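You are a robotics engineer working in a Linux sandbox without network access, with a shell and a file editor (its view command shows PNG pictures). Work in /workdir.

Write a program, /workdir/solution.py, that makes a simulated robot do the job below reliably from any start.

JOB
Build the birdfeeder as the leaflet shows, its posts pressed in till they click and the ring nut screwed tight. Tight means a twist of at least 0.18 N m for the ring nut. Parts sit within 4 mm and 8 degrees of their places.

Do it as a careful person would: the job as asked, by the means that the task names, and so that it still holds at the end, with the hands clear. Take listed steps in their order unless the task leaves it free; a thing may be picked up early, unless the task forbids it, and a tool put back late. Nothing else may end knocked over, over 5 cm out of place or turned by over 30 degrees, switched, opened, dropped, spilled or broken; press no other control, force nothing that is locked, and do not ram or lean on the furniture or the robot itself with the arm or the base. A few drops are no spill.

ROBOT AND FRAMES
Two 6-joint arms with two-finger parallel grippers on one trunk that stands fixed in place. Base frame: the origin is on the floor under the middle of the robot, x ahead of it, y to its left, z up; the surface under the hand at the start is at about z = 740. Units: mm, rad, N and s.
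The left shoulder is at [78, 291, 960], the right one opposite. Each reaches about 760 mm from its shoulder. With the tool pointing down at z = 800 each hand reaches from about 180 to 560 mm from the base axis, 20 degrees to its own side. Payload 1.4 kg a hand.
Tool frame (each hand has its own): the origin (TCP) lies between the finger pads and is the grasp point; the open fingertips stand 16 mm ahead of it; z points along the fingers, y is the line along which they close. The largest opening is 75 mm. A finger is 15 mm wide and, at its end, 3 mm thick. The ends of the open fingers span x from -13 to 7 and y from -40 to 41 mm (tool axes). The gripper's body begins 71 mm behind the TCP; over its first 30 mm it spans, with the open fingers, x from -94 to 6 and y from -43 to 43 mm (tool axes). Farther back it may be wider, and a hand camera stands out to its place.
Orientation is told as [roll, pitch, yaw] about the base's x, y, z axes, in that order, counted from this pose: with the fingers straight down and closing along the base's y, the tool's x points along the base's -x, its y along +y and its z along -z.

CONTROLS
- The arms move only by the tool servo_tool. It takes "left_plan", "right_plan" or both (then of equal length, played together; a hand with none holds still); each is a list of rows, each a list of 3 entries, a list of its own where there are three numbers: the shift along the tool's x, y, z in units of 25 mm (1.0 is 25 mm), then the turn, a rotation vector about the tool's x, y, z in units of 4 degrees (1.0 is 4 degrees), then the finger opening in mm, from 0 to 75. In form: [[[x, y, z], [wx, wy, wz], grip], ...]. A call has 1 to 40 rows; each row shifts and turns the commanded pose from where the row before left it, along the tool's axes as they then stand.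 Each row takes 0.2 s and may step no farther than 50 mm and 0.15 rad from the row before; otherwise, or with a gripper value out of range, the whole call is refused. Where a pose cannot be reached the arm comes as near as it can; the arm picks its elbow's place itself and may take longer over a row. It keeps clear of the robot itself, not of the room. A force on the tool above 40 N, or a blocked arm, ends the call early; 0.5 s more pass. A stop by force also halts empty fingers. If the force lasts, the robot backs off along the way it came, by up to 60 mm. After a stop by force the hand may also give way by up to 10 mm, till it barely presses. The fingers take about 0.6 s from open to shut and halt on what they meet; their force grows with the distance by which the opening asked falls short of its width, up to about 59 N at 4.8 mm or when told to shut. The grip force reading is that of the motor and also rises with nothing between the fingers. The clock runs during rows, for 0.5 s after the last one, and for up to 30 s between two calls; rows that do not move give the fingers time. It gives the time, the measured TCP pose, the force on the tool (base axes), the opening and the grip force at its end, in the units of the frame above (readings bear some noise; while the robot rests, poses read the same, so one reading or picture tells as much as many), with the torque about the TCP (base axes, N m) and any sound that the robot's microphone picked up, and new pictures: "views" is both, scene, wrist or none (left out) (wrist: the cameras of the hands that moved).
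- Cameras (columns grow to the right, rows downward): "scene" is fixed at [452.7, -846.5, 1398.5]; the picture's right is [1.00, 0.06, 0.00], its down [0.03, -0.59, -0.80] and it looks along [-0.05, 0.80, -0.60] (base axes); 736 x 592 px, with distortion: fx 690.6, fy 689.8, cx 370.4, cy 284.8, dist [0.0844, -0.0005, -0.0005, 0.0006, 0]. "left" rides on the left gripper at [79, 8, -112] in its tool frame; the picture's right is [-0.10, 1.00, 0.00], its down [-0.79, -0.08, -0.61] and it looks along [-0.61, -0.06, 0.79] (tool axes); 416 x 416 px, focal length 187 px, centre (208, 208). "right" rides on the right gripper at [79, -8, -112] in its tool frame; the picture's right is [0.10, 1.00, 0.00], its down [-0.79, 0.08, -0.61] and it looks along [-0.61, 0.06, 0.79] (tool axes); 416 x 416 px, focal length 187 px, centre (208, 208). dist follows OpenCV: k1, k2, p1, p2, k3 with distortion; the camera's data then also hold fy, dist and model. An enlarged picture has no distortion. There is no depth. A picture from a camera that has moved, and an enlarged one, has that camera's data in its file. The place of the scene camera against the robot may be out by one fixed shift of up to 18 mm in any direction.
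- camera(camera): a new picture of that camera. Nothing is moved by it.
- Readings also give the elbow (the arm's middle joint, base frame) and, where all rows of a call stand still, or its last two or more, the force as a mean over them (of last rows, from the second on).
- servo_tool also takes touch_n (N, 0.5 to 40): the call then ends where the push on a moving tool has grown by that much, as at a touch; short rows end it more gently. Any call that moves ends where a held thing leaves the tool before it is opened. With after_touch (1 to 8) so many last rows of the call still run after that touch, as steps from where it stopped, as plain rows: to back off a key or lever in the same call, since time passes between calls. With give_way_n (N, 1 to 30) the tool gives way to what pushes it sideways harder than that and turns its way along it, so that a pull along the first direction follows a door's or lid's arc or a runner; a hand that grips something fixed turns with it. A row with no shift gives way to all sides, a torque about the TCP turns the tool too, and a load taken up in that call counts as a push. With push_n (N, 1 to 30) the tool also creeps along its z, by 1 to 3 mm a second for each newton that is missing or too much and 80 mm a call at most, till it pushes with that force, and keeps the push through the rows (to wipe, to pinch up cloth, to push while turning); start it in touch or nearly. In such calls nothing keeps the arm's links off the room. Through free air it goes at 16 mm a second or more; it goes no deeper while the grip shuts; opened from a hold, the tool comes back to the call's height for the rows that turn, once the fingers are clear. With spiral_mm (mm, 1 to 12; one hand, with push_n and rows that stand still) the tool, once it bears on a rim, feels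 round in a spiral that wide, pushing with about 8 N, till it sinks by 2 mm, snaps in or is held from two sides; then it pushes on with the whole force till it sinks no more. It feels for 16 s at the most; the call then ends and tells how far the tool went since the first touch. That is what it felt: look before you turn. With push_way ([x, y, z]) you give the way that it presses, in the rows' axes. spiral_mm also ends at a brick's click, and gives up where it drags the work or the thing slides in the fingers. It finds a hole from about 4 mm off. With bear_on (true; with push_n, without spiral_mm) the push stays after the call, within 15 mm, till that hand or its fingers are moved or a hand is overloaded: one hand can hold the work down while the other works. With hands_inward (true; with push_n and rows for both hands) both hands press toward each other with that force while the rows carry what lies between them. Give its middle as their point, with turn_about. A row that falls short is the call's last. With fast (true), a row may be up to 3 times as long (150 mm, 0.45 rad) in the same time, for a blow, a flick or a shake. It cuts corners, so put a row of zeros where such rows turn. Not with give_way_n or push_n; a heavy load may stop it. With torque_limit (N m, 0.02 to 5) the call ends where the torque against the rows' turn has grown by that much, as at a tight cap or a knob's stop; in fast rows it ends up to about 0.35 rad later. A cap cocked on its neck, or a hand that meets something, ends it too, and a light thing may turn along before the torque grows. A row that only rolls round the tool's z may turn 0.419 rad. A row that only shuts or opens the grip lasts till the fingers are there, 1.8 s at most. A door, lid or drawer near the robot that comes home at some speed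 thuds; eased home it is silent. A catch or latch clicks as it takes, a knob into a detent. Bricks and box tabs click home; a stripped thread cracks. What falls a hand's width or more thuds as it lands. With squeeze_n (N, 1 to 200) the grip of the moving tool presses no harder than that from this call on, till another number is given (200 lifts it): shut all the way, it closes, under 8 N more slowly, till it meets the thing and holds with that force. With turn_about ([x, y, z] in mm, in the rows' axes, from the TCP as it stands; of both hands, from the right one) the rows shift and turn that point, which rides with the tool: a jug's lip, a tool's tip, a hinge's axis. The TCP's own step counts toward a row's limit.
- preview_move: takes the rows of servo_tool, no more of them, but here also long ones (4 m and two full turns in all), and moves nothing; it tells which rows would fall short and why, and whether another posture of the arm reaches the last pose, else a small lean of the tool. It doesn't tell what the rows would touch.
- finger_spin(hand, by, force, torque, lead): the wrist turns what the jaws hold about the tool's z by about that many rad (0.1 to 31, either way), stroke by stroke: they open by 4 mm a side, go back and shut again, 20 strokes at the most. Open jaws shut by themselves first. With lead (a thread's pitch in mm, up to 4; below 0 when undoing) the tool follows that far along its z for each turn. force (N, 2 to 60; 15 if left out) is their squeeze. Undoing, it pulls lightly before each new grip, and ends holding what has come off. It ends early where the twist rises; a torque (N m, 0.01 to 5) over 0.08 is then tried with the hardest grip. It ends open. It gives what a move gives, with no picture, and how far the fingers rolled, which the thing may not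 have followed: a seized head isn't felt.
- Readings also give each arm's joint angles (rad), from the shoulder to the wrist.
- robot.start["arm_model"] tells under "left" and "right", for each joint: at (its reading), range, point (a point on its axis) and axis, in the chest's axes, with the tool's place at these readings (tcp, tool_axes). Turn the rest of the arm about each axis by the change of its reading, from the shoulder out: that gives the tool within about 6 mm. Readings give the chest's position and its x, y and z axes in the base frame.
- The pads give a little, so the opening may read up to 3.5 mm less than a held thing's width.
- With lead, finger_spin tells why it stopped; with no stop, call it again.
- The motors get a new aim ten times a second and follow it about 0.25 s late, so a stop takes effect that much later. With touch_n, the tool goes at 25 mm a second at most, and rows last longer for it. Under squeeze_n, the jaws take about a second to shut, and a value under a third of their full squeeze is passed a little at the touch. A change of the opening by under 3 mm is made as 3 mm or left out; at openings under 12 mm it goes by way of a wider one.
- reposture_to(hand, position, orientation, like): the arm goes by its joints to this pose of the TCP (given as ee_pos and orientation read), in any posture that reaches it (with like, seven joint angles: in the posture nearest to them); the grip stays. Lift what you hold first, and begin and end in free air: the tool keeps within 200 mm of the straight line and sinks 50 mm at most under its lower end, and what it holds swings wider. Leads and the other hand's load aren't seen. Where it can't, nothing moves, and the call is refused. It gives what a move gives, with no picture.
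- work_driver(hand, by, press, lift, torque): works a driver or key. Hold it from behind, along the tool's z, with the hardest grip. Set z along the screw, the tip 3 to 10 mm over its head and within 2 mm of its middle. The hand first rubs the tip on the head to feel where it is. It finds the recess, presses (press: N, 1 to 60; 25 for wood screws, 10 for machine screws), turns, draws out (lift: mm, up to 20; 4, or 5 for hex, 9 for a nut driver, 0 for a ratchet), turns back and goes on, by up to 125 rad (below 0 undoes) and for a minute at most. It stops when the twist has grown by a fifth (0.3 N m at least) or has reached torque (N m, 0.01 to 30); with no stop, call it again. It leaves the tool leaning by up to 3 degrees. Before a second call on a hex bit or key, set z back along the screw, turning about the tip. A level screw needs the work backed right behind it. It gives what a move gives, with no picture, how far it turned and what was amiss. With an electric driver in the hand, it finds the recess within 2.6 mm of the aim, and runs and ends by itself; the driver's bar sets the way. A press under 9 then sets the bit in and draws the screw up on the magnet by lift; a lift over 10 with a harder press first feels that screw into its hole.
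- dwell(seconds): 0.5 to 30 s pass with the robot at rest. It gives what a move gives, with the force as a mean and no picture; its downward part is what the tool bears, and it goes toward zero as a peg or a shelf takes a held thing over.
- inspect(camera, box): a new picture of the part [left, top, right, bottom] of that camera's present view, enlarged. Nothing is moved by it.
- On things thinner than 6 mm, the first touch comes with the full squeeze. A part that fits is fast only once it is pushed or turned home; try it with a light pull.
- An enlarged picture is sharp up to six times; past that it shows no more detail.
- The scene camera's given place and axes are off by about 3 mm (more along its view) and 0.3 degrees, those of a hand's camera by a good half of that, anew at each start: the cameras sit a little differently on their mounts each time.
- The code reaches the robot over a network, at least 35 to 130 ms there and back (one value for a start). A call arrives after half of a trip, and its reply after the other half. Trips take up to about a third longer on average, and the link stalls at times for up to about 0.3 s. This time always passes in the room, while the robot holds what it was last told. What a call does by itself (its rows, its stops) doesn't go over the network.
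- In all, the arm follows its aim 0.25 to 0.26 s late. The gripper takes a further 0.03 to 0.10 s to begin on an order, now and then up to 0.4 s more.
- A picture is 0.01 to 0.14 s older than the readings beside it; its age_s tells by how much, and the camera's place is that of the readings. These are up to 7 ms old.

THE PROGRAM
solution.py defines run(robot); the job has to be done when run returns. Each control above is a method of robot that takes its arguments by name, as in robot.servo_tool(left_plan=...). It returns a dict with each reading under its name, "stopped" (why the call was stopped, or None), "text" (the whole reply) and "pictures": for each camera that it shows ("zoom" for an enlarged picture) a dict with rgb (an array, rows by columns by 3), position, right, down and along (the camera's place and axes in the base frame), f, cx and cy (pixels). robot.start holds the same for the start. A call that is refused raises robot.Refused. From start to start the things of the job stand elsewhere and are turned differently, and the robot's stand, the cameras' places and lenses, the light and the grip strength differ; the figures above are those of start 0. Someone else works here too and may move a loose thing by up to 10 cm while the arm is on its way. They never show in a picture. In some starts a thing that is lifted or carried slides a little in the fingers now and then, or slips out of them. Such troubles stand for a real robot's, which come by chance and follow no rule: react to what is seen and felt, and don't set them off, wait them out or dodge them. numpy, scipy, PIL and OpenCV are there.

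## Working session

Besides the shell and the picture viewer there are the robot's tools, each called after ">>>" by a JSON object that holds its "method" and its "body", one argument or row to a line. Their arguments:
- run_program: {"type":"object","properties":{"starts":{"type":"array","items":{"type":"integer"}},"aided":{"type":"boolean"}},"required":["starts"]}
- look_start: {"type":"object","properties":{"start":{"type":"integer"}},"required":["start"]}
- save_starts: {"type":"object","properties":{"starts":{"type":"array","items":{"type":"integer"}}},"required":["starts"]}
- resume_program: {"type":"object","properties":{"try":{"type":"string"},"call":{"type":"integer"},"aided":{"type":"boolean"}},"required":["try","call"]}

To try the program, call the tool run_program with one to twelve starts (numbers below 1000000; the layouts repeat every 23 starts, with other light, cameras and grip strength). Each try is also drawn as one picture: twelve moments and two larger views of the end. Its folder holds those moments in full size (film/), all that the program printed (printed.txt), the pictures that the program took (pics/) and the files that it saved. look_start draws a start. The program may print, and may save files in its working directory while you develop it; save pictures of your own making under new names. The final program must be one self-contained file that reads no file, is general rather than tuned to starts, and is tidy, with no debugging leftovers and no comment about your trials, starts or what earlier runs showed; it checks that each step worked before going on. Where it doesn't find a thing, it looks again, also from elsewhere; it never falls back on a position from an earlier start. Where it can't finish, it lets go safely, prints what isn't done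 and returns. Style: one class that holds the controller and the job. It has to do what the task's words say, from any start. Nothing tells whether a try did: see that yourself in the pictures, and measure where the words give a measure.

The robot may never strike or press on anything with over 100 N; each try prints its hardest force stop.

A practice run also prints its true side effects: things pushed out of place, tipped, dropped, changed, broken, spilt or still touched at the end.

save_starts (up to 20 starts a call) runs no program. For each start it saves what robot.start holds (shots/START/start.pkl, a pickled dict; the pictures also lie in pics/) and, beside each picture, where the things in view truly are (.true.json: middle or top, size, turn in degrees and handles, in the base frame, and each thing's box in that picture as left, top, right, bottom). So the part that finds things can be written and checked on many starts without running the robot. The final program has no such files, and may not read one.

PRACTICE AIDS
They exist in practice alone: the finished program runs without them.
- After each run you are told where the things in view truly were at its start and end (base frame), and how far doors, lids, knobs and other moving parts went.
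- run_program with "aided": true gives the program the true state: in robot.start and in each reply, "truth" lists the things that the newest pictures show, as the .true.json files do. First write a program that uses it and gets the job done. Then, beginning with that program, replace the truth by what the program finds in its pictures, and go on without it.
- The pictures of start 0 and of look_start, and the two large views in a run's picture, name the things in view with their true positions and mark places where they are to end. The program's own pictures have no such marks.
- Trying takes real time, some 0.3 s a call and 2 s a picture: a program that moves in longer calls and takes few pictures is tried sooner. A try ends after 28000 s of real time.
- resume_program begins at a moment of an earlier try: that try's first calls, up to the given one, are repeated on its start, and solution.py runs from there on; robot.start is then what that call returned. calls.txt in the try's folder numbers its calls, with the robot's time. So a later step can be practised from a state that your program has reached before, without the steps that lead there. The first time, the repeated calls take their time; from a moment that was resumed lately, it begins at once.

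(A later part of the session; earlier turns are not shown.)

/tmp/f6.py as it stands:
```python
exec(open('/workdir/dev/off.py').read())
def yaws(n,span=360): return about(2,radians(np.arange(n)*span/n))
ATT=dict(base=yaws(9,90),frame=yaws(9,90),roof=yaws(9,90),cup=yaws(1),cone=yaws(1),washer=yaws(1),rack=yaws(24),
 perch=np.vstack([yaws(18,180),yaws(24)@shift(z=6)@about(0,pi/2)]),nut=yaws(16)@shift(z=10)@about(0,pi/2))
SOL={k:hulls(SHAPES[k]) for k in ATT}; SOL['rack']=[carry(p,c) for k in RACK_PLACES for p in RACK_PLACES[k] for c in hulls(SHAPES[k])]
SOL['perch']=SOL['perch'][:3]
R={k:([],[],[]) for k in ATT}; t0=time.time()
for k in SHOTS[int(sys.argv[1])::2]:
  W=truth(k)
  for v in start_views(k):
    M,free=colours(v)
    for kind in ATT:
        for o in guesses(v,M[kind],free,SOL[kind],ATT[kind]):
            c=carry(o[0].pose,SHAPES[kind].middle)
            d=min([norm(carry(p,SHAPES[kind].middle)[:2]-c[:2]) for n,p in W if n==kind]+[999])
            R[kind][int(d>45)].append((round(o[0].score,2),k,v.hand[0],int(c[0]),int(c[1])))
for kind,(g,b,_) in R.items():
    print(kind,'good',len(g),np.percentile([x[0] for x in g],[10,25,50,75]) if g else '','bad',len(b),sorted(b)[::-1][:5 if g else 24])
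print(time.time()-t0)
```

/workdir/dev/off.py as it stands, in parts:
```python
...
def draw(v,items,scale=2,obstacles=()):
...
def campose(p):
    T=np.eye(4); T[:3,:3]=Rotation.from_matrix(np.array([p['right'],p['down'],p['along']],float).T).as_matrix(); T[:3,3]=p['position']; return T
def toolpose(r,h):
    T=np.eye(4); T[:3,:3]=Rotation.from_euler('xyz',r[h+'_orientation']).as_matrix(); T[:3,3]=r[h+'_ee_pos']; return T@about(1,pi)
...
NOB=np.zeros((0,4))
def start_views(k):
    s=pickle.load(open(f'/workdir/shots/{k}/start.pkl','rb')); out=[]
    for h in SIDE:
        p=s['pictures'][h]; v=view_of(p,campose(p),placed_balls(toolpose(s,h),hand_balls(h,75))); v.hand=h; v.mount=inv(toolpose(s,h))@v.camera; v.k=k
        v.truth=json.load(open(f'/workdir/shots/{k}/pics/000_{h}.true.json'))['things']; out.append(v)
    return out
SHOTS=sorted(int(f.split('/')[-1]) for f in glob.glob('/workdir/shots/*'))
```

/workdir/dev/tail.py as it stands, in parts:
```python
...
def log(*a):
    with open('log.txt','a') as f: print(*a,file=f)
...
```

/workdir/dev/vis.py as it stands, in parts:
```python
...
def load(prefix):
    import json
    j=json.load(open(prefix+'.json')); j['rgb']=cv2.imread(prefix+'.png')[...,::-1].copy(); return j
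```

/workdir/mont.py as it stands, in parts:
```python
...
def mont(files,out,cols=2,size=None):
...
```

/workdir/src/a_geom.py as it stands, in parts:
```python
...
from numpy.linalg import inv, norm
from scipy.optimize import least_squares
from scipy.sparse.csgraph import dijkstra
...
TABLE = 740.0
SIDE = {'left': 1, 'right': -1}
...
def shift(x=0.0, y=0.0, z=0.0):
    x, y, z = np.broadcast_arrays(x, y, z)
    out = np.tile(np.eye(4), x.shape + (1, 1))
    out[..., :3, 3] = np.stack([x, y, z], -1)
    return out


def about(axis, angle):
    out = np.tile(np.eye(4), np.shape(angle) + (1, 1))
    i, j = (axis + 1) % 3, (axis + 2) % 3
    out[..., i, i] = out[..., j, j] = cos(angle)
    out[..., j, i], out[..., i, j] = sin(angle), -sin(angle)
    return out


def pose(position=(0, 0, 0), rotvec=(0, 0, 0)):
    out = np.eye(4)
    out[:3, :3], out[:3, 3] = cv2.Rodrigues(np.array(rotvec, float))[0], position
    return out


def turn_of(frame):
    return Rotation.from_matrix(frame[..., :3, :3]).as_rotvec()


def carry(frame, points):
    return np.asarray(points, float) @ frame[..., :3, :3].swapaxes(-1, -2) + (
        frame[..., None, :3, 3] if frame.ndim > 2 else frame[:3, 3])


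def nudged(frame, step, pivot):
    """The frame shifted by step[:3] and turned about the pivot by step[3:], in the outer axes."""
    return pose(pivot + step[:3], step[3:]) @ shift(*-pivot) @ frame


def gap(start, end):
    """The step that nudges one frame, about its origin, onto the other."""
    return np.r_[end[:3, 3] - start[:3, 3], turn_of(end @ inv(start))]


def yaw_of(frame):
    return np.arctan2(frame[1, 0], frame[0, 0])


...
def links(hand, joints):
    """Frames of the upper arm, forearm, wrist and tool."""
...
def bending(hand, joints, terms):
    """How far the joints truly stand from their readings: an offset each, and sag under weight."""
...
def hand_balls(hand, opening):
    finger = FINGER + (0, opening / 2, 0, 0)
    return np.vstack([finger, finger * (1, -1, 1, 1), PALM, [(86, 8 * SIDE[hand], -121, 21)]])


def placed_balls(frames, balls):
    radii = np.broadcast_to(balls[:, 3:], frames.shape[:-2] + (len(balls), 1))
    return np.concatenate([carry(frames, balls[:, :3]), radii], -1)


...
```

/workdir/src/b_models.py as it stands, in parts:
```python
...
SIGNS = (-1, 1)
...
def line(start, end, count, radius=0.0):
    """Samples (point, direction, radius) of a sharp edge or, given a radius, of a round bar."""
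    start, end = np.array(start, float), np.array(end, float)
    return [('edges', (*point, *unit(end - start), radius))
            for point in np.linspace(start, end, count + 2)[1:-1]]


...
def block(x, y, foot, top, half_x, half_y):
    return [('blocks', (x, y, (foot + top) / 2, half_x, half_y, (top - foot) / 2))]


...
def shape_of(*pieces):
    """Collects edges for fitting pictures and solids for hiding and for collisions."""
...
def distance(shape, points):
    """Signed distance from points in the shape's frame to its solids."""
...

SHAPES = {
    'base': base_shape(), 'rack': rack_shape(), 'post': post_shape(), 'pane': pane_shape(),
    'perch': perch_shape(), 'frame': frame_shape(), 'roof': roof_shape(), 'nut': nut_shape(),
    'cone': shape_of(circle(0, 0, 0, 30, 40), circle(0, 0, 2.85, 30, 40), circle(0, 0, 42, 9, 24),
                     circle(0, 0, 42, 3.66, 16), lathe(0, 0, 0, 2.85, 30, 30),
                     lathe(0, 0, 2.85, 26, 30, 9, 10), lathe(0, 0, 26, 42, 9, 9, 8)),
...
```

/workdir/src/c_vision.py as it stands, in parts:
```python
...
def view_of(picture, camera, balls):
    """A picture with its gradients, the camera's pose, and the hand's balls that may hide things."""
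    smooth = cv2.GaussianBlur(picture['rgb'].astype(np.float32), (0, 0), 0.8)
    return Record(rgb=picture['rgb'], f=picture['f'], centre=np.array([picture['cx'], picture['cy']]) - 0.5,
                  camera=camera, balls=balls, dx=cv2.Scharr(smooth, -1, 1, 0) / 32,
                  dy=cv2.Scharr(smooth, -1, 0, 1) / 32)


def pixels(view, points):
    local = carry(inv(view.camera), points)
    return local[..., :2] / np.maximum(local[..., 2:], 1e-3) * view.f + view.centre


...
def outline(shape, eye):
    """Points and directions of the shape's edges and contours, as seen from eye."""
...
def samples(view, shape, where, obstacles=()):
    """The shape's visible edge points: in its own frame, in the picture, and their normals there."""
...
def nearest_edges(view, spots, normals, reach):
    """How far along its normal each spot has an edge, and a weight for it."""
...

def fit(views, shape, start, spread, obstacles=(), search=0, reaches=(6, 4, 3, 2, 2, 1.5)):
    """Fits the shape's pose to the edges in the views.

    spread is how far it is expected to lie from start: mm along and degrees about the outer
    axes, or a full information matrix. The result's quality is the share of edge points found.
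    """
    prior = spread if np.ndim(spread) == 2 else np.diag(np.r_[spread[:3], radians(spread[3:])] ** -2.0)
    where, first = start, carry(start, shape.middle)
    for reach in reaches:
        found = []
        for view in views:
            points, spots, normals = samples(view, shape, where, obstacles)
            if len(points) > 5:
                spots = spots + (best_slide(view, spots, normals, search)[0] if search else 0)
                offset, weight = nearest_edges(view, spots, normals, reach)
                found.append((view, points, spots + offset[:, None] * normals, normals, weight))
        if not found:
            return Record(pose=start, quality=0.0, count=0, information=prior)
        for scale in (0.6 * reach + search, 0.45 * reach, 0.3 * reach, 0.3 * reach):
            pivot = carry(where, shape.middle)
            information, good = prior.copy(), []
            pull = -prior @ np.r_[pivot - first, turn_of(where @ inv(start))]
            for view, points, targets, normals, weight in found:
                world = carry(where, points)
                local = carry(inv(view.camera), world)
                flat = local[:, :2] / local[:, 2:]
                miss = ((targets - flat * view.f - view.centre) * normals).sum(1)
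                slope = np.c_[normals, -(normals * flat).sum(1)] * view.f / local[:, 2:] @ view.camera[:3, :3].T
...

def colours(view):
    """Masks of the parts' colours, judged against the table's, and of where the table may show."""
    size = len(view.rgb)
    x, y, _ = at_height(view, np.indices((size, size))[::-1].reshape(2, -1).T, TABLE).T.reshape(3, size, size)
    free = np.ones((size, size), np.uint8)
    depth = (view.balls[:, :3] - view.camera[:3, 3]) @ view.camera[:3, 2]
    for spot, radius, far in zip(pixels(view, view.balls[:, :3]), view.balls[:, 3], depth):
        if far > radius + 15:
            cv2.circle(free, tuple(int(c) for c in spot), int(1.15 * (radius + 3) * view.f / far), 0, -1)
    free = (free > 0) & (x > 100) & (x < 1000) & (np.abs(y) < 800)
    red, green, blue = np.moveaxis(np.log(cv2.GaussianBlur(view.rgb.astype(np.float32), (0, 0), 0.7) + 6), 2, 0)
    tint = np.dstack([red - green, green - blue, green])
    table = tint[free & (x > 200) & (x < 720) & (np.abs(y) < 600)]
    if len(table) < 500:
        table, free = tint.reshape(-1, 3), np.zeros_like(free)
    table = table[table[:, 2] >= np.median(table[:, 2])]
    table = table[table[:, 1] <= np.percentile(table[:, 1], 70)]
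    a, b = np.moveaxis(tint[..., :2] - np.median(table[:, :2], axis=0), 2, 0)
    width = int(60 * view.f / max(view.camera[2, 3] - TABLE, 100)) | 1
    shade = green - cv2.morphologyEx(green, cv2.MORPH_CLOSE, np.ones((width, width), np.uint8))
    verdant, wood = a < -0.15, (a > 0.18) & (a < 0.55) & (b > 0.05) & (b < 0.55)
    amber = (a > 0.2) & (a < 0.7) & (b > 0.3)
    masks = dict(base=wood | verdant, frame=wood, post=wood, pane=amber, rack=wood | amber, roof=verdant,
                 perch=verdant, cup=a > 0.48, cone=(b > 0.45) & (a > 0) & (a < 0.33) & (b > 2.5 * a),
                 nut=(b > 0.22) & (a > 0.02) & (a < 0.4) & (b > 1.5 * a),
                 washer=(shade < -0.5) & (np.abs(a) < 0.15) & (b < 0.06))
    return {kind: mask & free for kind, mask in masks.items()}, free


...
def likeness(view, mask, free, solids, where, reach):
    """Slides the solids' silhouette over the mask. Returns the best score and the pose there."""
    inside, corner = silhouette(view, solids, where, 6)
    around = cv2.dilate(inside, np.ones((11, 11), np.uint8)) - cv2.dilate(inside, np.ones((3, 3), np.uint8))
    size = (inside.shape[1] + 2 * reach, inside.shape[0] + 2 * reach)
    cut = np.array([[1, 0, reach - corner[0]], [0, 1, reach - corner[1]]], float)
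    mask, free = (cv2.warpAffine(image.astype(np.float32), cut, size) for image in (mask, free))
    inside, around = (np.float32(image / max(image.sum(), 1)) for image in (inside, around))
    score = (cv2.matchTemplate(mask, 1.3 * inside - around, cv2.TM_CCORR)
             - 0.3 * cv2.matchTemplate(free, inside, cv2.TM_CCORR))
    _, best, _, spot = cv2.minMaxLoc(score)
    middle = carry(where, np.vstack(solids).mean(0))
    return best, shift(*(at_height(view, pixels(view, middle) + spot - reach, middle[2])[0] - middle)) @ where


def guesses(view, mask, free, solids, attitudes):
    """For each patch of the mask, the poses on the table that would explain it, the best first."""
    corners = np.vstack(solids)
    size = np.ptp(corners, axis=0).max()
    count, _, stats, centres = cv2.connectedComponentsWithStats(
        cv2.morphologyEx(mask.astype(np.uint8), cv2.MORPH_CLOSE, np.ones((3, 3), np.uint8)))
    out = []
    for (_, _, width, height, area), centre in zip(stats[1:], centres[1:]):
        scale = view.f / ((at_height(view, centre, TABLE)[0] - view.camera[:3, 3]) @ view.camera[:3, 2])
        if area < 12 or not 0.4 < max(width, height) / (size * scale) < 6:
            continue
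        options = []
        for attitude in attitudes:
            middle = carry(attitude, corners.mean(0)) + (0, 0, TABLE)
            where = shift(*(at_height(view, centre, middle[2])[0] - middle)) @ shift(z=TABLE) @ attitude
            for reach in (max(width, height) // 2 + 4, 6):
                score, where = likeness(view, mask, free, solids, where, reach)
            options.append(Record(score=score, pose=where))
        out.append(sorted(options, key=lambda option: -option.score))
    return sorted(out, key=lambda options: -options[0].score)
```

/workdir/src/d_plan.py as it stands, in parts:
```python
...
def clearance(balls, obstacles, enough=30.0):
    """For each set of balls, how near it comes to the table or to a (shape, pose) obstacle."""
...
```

View /tmp/m.png

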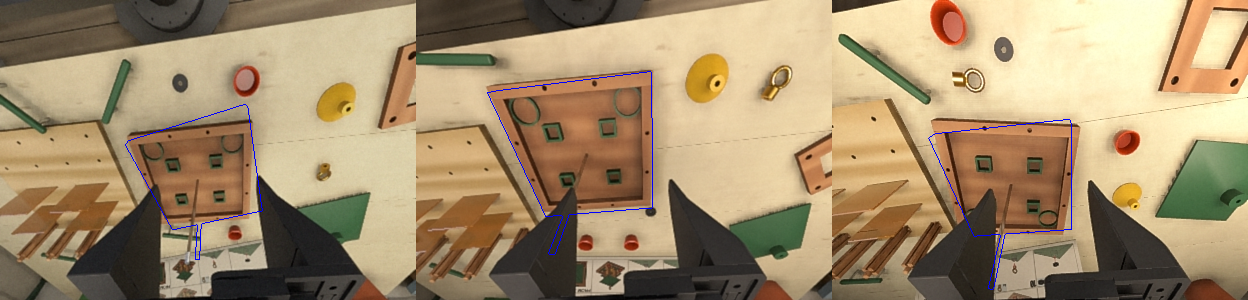

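```bash
cd /workdir; python3 - <<'E'
s=open('src/c_vision.py').read()
s=s.replace('''    mask, free = (cv2.warpAffine(image.astype(np.float32), cut, size) for image in (mask, free))
''','''    mask, free = (cv2.warpAffine(image, cut, size) for image in (mask, free))
''')
s=s.replace('''        options = []
        for attitude in attitudes:
''','''        shrink = min(1.0, 48 / (size * scale))
        small = Record(camera=view.camera, f=view.f * shrink, centre=(view.centre + 0.5) * shrink - 0.5)
        images = [cv2.resize(np.float32(image), None, fx=shrink, fy=shrink, interpolation=cv2.INTER_AREA)
                  for image in (mask, free)]
        options = []
        for attitude in attitudes:
''')
s=s.replace('''            for reach in (max(width, height) // 2 + 4, 6):
                score, where = likeness(view, mask, free, solids, where, reach)
''','''            for reach in (int(max(width, height) * shrink / 2) + 4, 5, 2):
                score, where = likeness(small, *images, solids, where, reach)
''')
s=s.replace('''        if area < 12 or not 0.4 < max(width, height) / (size * scale) < 6:''','''        if area < 12 or not 0.5 < max(width, height) / (size * scale) < 5:''')
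s=s.replace('''roof=verdant,
                 perch=verdant, cup=a > 0.48, cone=(b > 0.45) & (a > 0) & (a < 0.33) & (b > 2.5 * a),
                 nut=(b > 0.22) & (a > 0.02) & (a < 0.4) & (b > 1.5 * a),
''','''roof=verdant,
                 perch=verdant, cup=binary_fill_holes(a > 0.48),
                 cone=(b > 0.45) & (a > 0) & (a < 0.33) & (b > 2.5 * a),
                 nut=(a > -0.08) & (a < 0.45) & (b > 1.2 * a) & (b - 0.3 * shade > 0.22) & (b > 0.03),
''')
open('src/c_vision.py','w').write(s)
s=open('src/a_geom.py').read()
s=s.replace("from scipy.optimize","from scipy.ndimage import binary_fill_holes\nfrom scipy.optimize")
open('src/a_geom.py','w').write(s)
s=open('/tmp/f6.py').read()
s=s.replace("""            d=min(""","""            if min(np.hypot(c[0]-60,c[1]-y) for y in(-300,300))>760 or c[0]<150: continue
            if kind not in('base','rack') and any(clearance(np.array([[*c,1.]])+[0,0,0,0],[(SHAPES[n],p)],99)<(25 if n in('post','pane') else 5) and distance(SHAPES[n],carry(inv(p),c[None]))[0]<25 for n,p in W if n!=kind): continue
            d=min(""")
open('/tmp/f6.py','w').write(s)
E
export OMP_NUM_THREADS=1 OPENBLAS_NUM_THREADS=1; (python3 /tmp/f6.py 0 > /tmp/o1 2>&1 & python3 /tmp/f6.py 1 >/tmp/o2 2>&1; wait); cat /tmp/o1 /tmp/o2 | sed 's/, /,/g'
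```

```text
base good 24 [0.5  0.54 0.65 0.68] bad 92 [(0.66,8,'l',467,-10),(0.53,31,'r',455,-48),(0.46,23,'r',499,0),(0.41,52,'l',595,-445),(0.41,46,'r',510,-20)]
frame good 14 [0.15 0.22 0.29 0.35] bad 28 [(0.47,8,'l',311,340),(0.42,48,'l',566,-360),(0.41,52,'l',567,-494),(0.4,8,'l',670,-600),(0.34,2,'l',548,-336)]
roof good 17 [0.53 0.59 0.65 0.79] bad 44 [(0.81,8,'l',520,379),(0.46,6,'r',535,347),(0.12,8,'r',578,448),(0.02,6,'r',264,-551),(0.0,50,'r',153,-219)]
cup good 42 [0.34 0.45 0.62 0.8 ] bad 11 [(0.25,31,'l',783,-368),(0.2,31,'l',584,66),(0.13,31,'l',418,-100),(0.09,33,'r',531,-83),(0.08,31,'l',576,2)]
cone good 14 [0.6  0.7  0.8  0.89] bad 11 [(0.76,8,'r',566,266),(0.34,31,'r',515,154),(0.04,6,'l',263,-214),(0.03,33,'l',279,371),(0.02,50,'l',194,387)]
washer good 18 [0.32 0.67 0.76 0.83] bad 253 [(0.88,25,'r',658,259),(0.86,46,'l',678,232),(0.83,29,'r',673,197),(0.8,10,'l',694,-306),(0.77,33,'l',765,449)]
rack good 20 [0.36 0.43 0.5  0.53] bad 66 [(0.6,52,'l',468,-316),(0.58,48,'l',470,-185),(0.56,2,'l',467,-185),(0.52,25,'l',594,-110),(0.52,8,'l',522,-370)]
perch good 55 [0.32 0.52 0.66 0.7 ] bad 29 [(0.87,50,'r',754,-602),(0.79,8,'l',276,-293),(0.78,8,'l',270,-140),(0.78,2,'l',271,-180),(0.76,8,'r',586,343)]
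nut good 0  bad 139 [(0.92,33,'l',277,349),(0.89,6,'r',249,-181),(0.89,6,'l',265,-190),(0.88,29,'l',268,-190),(0.85,50,'l',220,368),(0.84,29,'r',216,-176),(0.82,52,'l',262,-194),(0.8,10,'l',280,342),(0.75,46,'l',433,386),(0.73,0,'l',426,385),(0.72,50,'r',543,320),(0.71,50,'r',544,319),(0.71,0,'r',492,-38),(0.7,46,'r',530,-342),(0.68,29,'r',212,-176),(0.68,29,'l',580,-456),(0.68,8,'r',564,241),(0.67,8,'r',559,243),(0.66,6,'r',391,179),(0.65,46,'r',496,-32),(0.65,2,'l',296,97),(0.64,48,'l',301,99),(0.64,8,'r',618,-282),(0.64,8,'r',566,244)]
52.94958782196045
base good 27 [0.47 0.57 0.67 0.69] bad 85 [(0.59,24,'r',554,47),(0.58,26,'r',487,-13),(0.57,32,'r',432,-8),(0.56,34,'r',423,-95),(0.44,9,'r',430,-9)]
frame good 17 [0.22 0.33 0.41 0.67] bad 31 [(0.41,26,'l',513,-493),(0.37,3,'l',509,-490),(0.35,11,'l',579,-491),(0.34,32,'l',525,-508),(0.32,53,'l',530,-439)]
roof good 16 [0.26 0.42 0.54 0.71] bad 43 [(0.9,7,'r',678,382),(0.8,47,'l',649,478),(0.75,24,'l',642,473),(0.58,11,'r',576,385),(0.34,53,'r',673,387)]
cup good 38 [0.25 0.45 0.59 0.68] bad 4 [(0.38,34,'r',569,129),(0.24,32,'r',610,234),(0.06,24,'r',586,182),(-0.09,5,'r',547,-90)]
cone good 19 [0.28 0.43 0.69 0.76] bad 11 [(0.34,5,'r',590,153),(-0.09,30,'l',228,182),(-0.11,1,'l',450,351),(-0.13,51,'l',272,274),(-0.13,28,'l',270,270)]
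washer good 23 [0.04 0.33 0.74 0.79] bad 208 [(0.95,34,'l',760,471),(0.88,11,'l',726,430),(0.88,11,'l',723,433),(0.87,53,'l',620,-614),(0.84,30,'r',717,146)]
rack good 27 [0.3  0.46 0.51 0.54] bad 56 [(0.69,3,'l',441,-342),(0.66,26,'l',446,-352),(0.64,49,'l',440,-346),(0.47,24,'l',506,56),(0.47,7,'r',360,35)]
perch good 41 [0.32 0.56 0.65 0.69] bad 24 [(0.82,9,'r',256,-245),(0.76,3,'r',693,347),(0.74,47,'r',461,-44),(0.71,24,'r',464,-46),(0.67,53,'r',729,360)]
nut good 0  bad 130 [(0.91,30,'l',238,190),(0.91,3,'l',246,-5),(0.91,1,'l',459,357),(0.9,53,'l',231,196),(0.88,47,'l',463,364),(0.87,5,'r',586,131),(0.86,32,'l',253,-61),(0.85,7,'l',236,190),(0.82,26,'l',245,-5),(0.8,24,'l',461,361),(0.8,11,'l',234,28),(0.79,49,'r',636,61),(0.79,28,'l',283,266),(0.79,9,'r',462,-194),(0.78,26,'r',648,70),(0.77,49,'r',640,61),(0.77,34,'l',238,31),(0.77,30,'r',581,145),(0.77,26,'r',644,68),(0.77,9,'r',463,-191),(0.76,32,'r',464,-187),(0.76,32,'r',461,-190),(0.76,32,'r',459,-194),(0.76,9,'r',467,-188)]
52.06817078590393
```

```bash
cd /workdir; cat >> dev/off.py <<'E'
def bundle(fn,par,obs,free=None,iters=3,reach=2.5,spread=(50,50,50,30,30,30),sd=5):
    """obs: list of [views,T]; refines dims and poses"""
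    par=dict(par); keys=free or list(par); p0=np.array([par[k] for k in keys],float); T0=[o[1] for o in obs]; Wp=1/np.r_[spread[:3],radians(spread[3:])]
    for it in range(iters):
        sh=fn(**par); data=[]
        for k,(vs,T) in enumerate(obs):
            for v in vs:
                P,uv,n=samples(v,sh,T)
                if len(P)<3: continue
                allp=outline(sh,carry(inv(T),v.camera[:3,3]))[0]; idx=norm(P[:,None]-allp,axis=2).argmin(1)
                d,w=nearest_edges(v,uv,n,reach); data.append((k,v,idx,uv+d[:,None]*n,n,w))
        def res(p,xs):
            s=fn(**{**par,**dict(zip(keys,p))}); out=[]
            for k,v,idx,tg,n,w in data:
                T=nudged(obs[k][1],xs[k],obs[k][1][:3,3]); P=outline(s,carry(inv(T),v.camera[:3,3]))[0][idx]
                out.append(((tg-pixels(v,carry(T,P)))*n).sum(1))
            return np.concatenate(out)
        p=np.array([par[k] for k in keys],float); xs=np.zeros((len(obs),6)); W=np.concatenate([d[5] for d in data]); own=np.concatenate([[d[0]]*len(d[2]) for d in data])
        for inner in range(3):
            r=res(p,xs); J=np.zeros((len(r),len(p)+6*len(obs)))
            for i in range(len(p)):
                q=p.copy(); q[i]+=1e-3; J[:,i]=(res(q,xs)-r)/1e-3
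            for i in range(6):
                x=xs.copy(); x[:,i]+=1e-4; J[np.arange(len(r)),len(p)+6*own+i]=(res(p,x)-r)/1e-4
            w=W/(1+(r/(reach*0.3))**2)**2; pr=np.r_[np.full(len(p),1/sd**2),np.tile(Wp**2,len(obs))]; dev=np.r_[p-p0,np.ravel([gap(a,o[1])+x for a,o,x in zip(T0,obs,xs)])]
            H=J.T@(J*w[:,None])+np.diag(pr); dx=-np.linalg.solve(H,J.T@(w*r)+pr*dev); p+=dx[:len(p)]; xs+=dx[len(p):].reshape(-1,6)
        par.update(zip(keys,p))
        for k in range(len(obs)): obs[k][1]=nudged(obs[k][1],xs[k],obs[k][1][:3,3])
    e=np.sqrt(np.diag(inv(H)))[:len(p)]*0.4
    print('rms %.2f in %.2f'%(np.sqrt((w*r*r).sum()/w.sum()),(np.abs(r)<1).mean()),' '.join('%s=%.2f(%.2f)'%(k,par[k],x) for k,x in zip(keys,e)))
    return par
def loadv(d,camera=None,balls=NOB):
    v=view_of(dict(rgb=cv2.imdecode(d['png'],1),f=d['f'],cx=d['centre'][0]+.5,cy=d['centre'][1]+.5),d['camera'] if camera is None else camera,balls); v.__dict__.update({k:x for k,x in d.items() if k not in('png','camera','f','centre','balls')}); return v
E
cat > /tmp/f9.py <<'E'
exec(open('/workdir/dev/off.py').read())
def fingers(w=75,t0=2.6,t1=8,t2=23,i0=0.3,i1=1.5,zt=15.7,xt=6.5,xb=-5.5,x1=-43):
    P=[]
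    for k in SIGNS:
        y=lambda t:k*(w/2+t)
        P+=[line((xt,y(t0),zt-1),(7,y(t1),-11),14),line((7,y(t1),-11),(7,y(t2),-49),20),line((xb,y(i0),zt),(x1,y(i1),-27),20),line((xt,y(i0),zt),(xb,y(i0),zt),6),line((xt,y(.3),zt),(xt,y(2.2),zt),3)]
    return shape_of(*P,block(0,0,500,501,1,1))
obs=[]
for k in SHOTS:
    for v in start_views(k):
        v.camera=v.mount; v.balls=NOB; r=fit([v],fingers(),np.eye(4),(3,3,3,.2,.2,.2),search=5,reaches=(3,2,2))
        if r.quality>.6: obs.append([[v],r.pose])
D=pickle.load(open('/workdir/runs/010_start0/data.pkl','rb')); Z=[loadv(d,d['mount']) for d in D['V'] if d['tag']=='fingers']
L=pickle.load(open('/workdir/runs/009_start11/log.pkl','rb'))
for i in (10,14):
    e=L[i]; v=view_of(e['pic'],inv(toolpose(e['last'],'left'))@campose(e['pic']),NOB); v.width=e['last']['left_width']; Z.append(v)
for v in Z:
    if v.width>70: obs.append([[v],fit([v],fingers(),np.eye(4),(3,3,3,.2,.2,.2),search=12).pose])
print(len(obs),np.mean([gap(np.eye(4),o[1]) for o in obs],0))
par=dict(t0=2.6,t1=8,t2=23,i0=0.3,i1=1.5,zt=15.7,xt=6.5,xb=-5.5,x1=-43)
for it in range(3):
    m=np.mean([o[1][:3,3] for o in obs],0)
    for o in obs: o[1]=o[1].copy()
    par=bundle(fingers,par,obs,free=['t0','t1','t2','i0','i1','xt','xb'],reach=2,spread=(2,2,2,.2,.2,.2),sd=1)
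G=np.array([gap(np.eye(4),o[1]) for o in obs]); print(G.mean(0),G.std(0)); print([G[i:64:2].mean(0)[:3] for i in (0,1)])
ims=[]
for v in Z:
    sh=fingers(v.width,**par); r=fit([v],sh,np.eye(4),(3,3,3,.2,.2,.2),search=12); print(v.width,r.quality,gap(np.eye(4),r.pose)); ims.append(draw(v,[(sh,r.pose)]))
mont(ims[:2]+ims[4:],'/tmp/m.png',4,450)
E
python3 /tmp/f9.py
```

```text
67 [-1.21  0.06 -1.05 -0.    0.    0.  ]
rms 0.15 in 0.98 t0=2.90(0.04) t1=7.52(0.06) t2=23.56(0.07) i0=0.20(0.03) i1=1.93(0.03) xt=7.00(0.06) xb=-5.98(0.09)
rms 0.15 in 0.98 t0=2.89(0.04) t1=7.58(0.06) t2=23.63(0.07) i0=0.19(0.03) i1=1.95(0.03) xt=7.06(0.06) xb=-5.97(0.09)
rms 0.15 in 0.98 t0=2.88(0.04) t1=7.61(0.06) t2=23.67(0.07) i0=0.19(0.03) i1=1.96(0.03) xt=7.10(0.06) xb=-5.93(0.09)
[-1.41  0.07 -1.13 -0.    0.    0.  ] [1.73 1.29 1.67 0.   0.   0.  ]
[array([-1.52,  0.22, -0.48]), array([-1.48,  0.05, -1.78])]
29.9 0.8468468468468469 [ 0.98 -1.13 -1.62 -0.    0.    0.  ]
74.8 0.9154929577464789 [ 1.54 -1.12 -2.14 -0.   -0.    0.  ]
30.4 0.7857142857142857 [-0.79 -1.46  0.24 -0.    0.    0.  ]
75.0 0.9178082191780822 [-0.4  -1.44 -0.19  0.    0.   -0.  ]
75.0 0.9069767441860465 [ 0.66 -1.01 -1.35  0.    0.   -0.  ]
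30.1 0.8666666666666667 [ 0.1  -1.06 -0.89  0.    0.   -0.  ]
```

View /tmp/m.png

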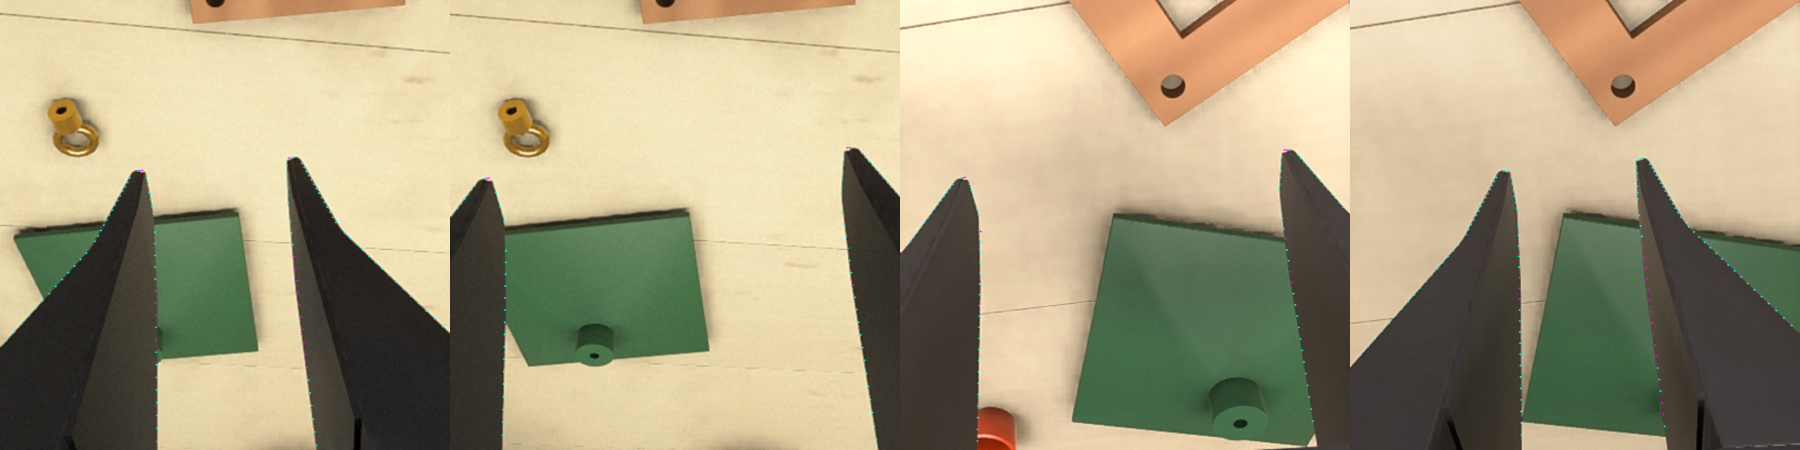

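```bash
cd /workdir; python3 - <<'E'
s=open('src/b_models.py').read()
s=s.replace('''SHAPES = {''','''def fingers_shape(opening):
    pieces = [block(-44, 0, -86, -62, 50, 46)]
    for k in SIGNS:
        tip, heel, root, crest, knee, top = ((x, k * (opening / 2 + y), z) for x, y, z in (
            (5.7, 0.2, 14.6), (-7.3, 0.2, 14.6), (-44.4, 2, -28.1),
            (5.7, 2.9, 13.6), (5.6, 7.6, -12.1), (5.6, 23.7, -50.1)))
        pieces += [line(tip, heel, 6), line(heel, root, 20), line(crest, knee, 14), line(knee, top, 20),
                   line(tip, (*crest[:2], tip[2]), 3)]
    return shape_of(*pieces)


SHAPES = {''')
open('src/b_models.py','w').write(s)
s=open('src/c_vision.py').read()
s=s.replace('''def fit(views, shape, start, spread, obstacles=(), search=0, reaches=(6, 4, 3, 2, 2, 1.5)):''','''def fit(views, shape, start, spread, obstacles=(), search=0, anchor=None, reaches=(6, 4, 3, 2, 2, 1.5)):''')
s=s.replace('''    spread is how far it is expected to lie from start: mm along and degrees about the outer
    axes, or a full information matrix. The result's quality is the share of edge points found.
    """
    prior = spread if np.ndim(spread) == 2 else np.diag(np.r_[spread[:3], radians(spread[3:])] ** -2.0)
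    where, first = start, carry(start, shape.middle)
''','''    spread is how far its anchor point is expected to lie from start: mm along and degrees about
    the outer axes. The result's quality is the share of the edge points in view that were found.
    """
    anchor = shape.middle if anchor is None else anchor
    prior = np.diag(np.r_[spread[:3], radians(spread[3:])] ** -2.0)
    where, first = start, carry(start, anchor)
''').replace("pivot = carry(where, shape.middle)","pivot = carry(where, anchor)")
s=s.replace('''def colours(view):''','''CALIBRATION_SPREAD = np.r_[0.8, 1.5, [2.5] * 4, [0.4] * 3, [0.4] * 3, radians([0.2] * 3)]


def corrected(mount, change):
    return nudged(mount, change, np.zeros(3))


def calibration(hand, mount, sightings, base):
    """Joint terms, camera mount and base pose that explain the sightings, and the worst miss in mm.

    A sighting is the joint readings and the base's pose as the camera saw it there.
    """
    reads, seen = (np.array(column) for column in zip(*sightings))

    def unpacked(values):
        x, y, yaw = values[15:]
        return values[:9], corrected(mount, values[9:15]), shift(x, y, TABLE) @ about(2, yaw)

    def misses(values):
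        terms, camera, where = unpacked(values)
        tools = links(hand, reads + bending(hand, reads, terms))[3]
        error = where @ inv(tools @ camera @ seen)
        middle = (tools[..., 3] + where[:, 3])[..., None] / 2
        return np.c_[(error @ middle - middle)[:, :3, 0], turn_of(error) * 200]

    values = least_squares(lambda v: np.r_[misses(v).ravel() / 0.6, v[:15] / CALIBRATION_SPREAD],
                           np.r_[np.zeros(15), base[:2, 3], yaw_of(base)], method='lm').x
    return *unpacked(values), np.abs(misses(values)).max()


def colours(view):''')
open('src/c_vision.py','w').write(s)
E
cat > /tmp/f10.py <<'E'
exec(open('/workdir/dev/off.py').read())
D=pickle.load(open('/workdir/runs/010_start0/data.pkl','rb')); CAL={}
for h in SIDE:
    d=[d for d in D['V'] if d['tag']=='fingers' and d['hand']==h][1]; v=loadv(d,d['mount'])
    r=fit([v],fingers_shape(d['width']),np.eye(4),(3,3,3,.15,.15,.15),search=14,anchor=(0,0,0)); mount=inv(r.pose)@d['mount']; print(h,r.quality,r.pose[:3,3])
    base=shift(452,157,740)@about(2,-pi/2); terms=np.zeros(9); m=mount; S=[]
    for d in D['V']:
        if d['tag']=='base' and d['hand']==h:
            tool=links(h,d['read']+bending(h,d['read'],terms))[3]; v=loadv(d,tool@m,placed_balls(tool,hand_balls(h,75)))
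            t0=time.time(); r=fit([v],SHAPES['base'],base,(20,20,20,4,4,4),search=40,reaches=(12,8,6,4,3,2,2,1.5)); e=gap(base,r.pose)
            if r.quality>.5: S.append((d['read'],inv(v.camera)@r.pose)); terms,m,base,worst=calibration(h,mount,S,base)
            print('q%.2f'%r.quality,r.count,np.r_[e[:3],np.degrees(e[3:])],'worst %.1f'%worst,base[:2,3],'%.2fs'%(time.time()-t0))
    print(terms,gap(mount,m)); CAL[h]=(terms,m)
pickle.dump(CAL,open('/tmp/cal0.pkl','wb'))
E
python3 /tmp/f10.py
```

```text
left 0.9295774647887324 [ 2.91 -1.11 -1.  ]Traceback (most recent call last):
  File "/tmp/f10.py", line 12, in <module>
    print('q%.2f'%r.quality,r.count,np.r_[e[:3],np.degrees(e[3:])],'worst %.1f'%worst,base[:2,3],'%.2fs'%(time.time()-t0))
                                                                                ^^^^^
NameError: name 'worst' is not defined
```

```bash
cd /workdir; sed -i 's/terms=np.zeros(9); m=mount; S=\[\]/terms=np.zeros(9); m=mount; S=[]; worst=0; ims=[]/; s/^    print(terms,gap(mount,m))/    mont(ims,"\/tmp\/m%s.png"%h[0],4,330); print(terms,gap(mount,m))/; s/^            if r.quality>.5/            ims.append(draw(v,[(SHAPES["base"],r.pose)]))\n            if r.quality>.5/' /tmp/f10.py; python3 /tmp/f10.py
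```

```text
left 0.9295774647887324 [ 2.91 -1.11 -1.  ]
q0.00 0 [0. 0. 0. 0. 0. 0.] worst 0.0 [452. 157.] 0.01s
q0.00 0 [0. 0. 0. 0. 0. 0.] worst 0.0 [452. 157.] 0.01s
q0.00 0 [0. 0. 0. 0. 0. 0.] worst 0.0 [452. 157.] 0.01s
q0.00 0 [0. 0. 0. 0. 0. 0.] worst 0.0 [452. 157.] 0.01s
q0.00 0 [0. 0. 0. 0. 0. 0.] worst 0.0 [452. 157.] 0.00s
q0.00 0 [0. 0. 0. 0. 0. 0.] worst 0.0 [452. 157.] 0.01s
q0.00 0 [0. 0. 0. 0. 0. 0.] worst 0.0 [452. 157.] 0.01s
q0.00 0 [0. 0. 0. 0. 0. 0.] worst 0.0 [452. 157.] 0.01s
[0. 0. 0. 0. 0. 0. 0. 0. 0.] [ 0.  0.  0. -0.  0.  0.]
right 0.9315068493150684 [ 0.98 -1.42  0.98]
q0.00 0 [0. 0. 0. 0. 0. 0.] worst 0.0 [452. 157.] 0.01s
q0.00 0 [0. 0. 0. 0. 0. 0.] worst 0.0 [452. 157.] 0.01s
q0.00 0 [0. 0. 0. 0. 0. 0.] worst 0.0 [452. 157.] 0.01s
q0.00 0 [0. 0. 0. 0. 0. 0.] worst 0.0 [452. 157.] 0.01s
q0.00 0 [0. 0. 0. 0. 0. 0.] worst 0.0 [452. 157.] 0.00s
q0.00 0 [0. 0. 0. 0. 0. 0.] worst 0.0 [452. 157.] 0.01s
q0.00 0 [0. 0. 0. 0. 0. 0.] worst 0.0 [452. 157.] 0.01s
q0.00 0 [0. 0. 0. 0. 0. 0.] worst 0.0 [452. 157.] 0.01s
[0. 0. 0. 0. 0. 0. 0. 0. 0.] [ 0.  0.  0. -0. -0. -0.]
```

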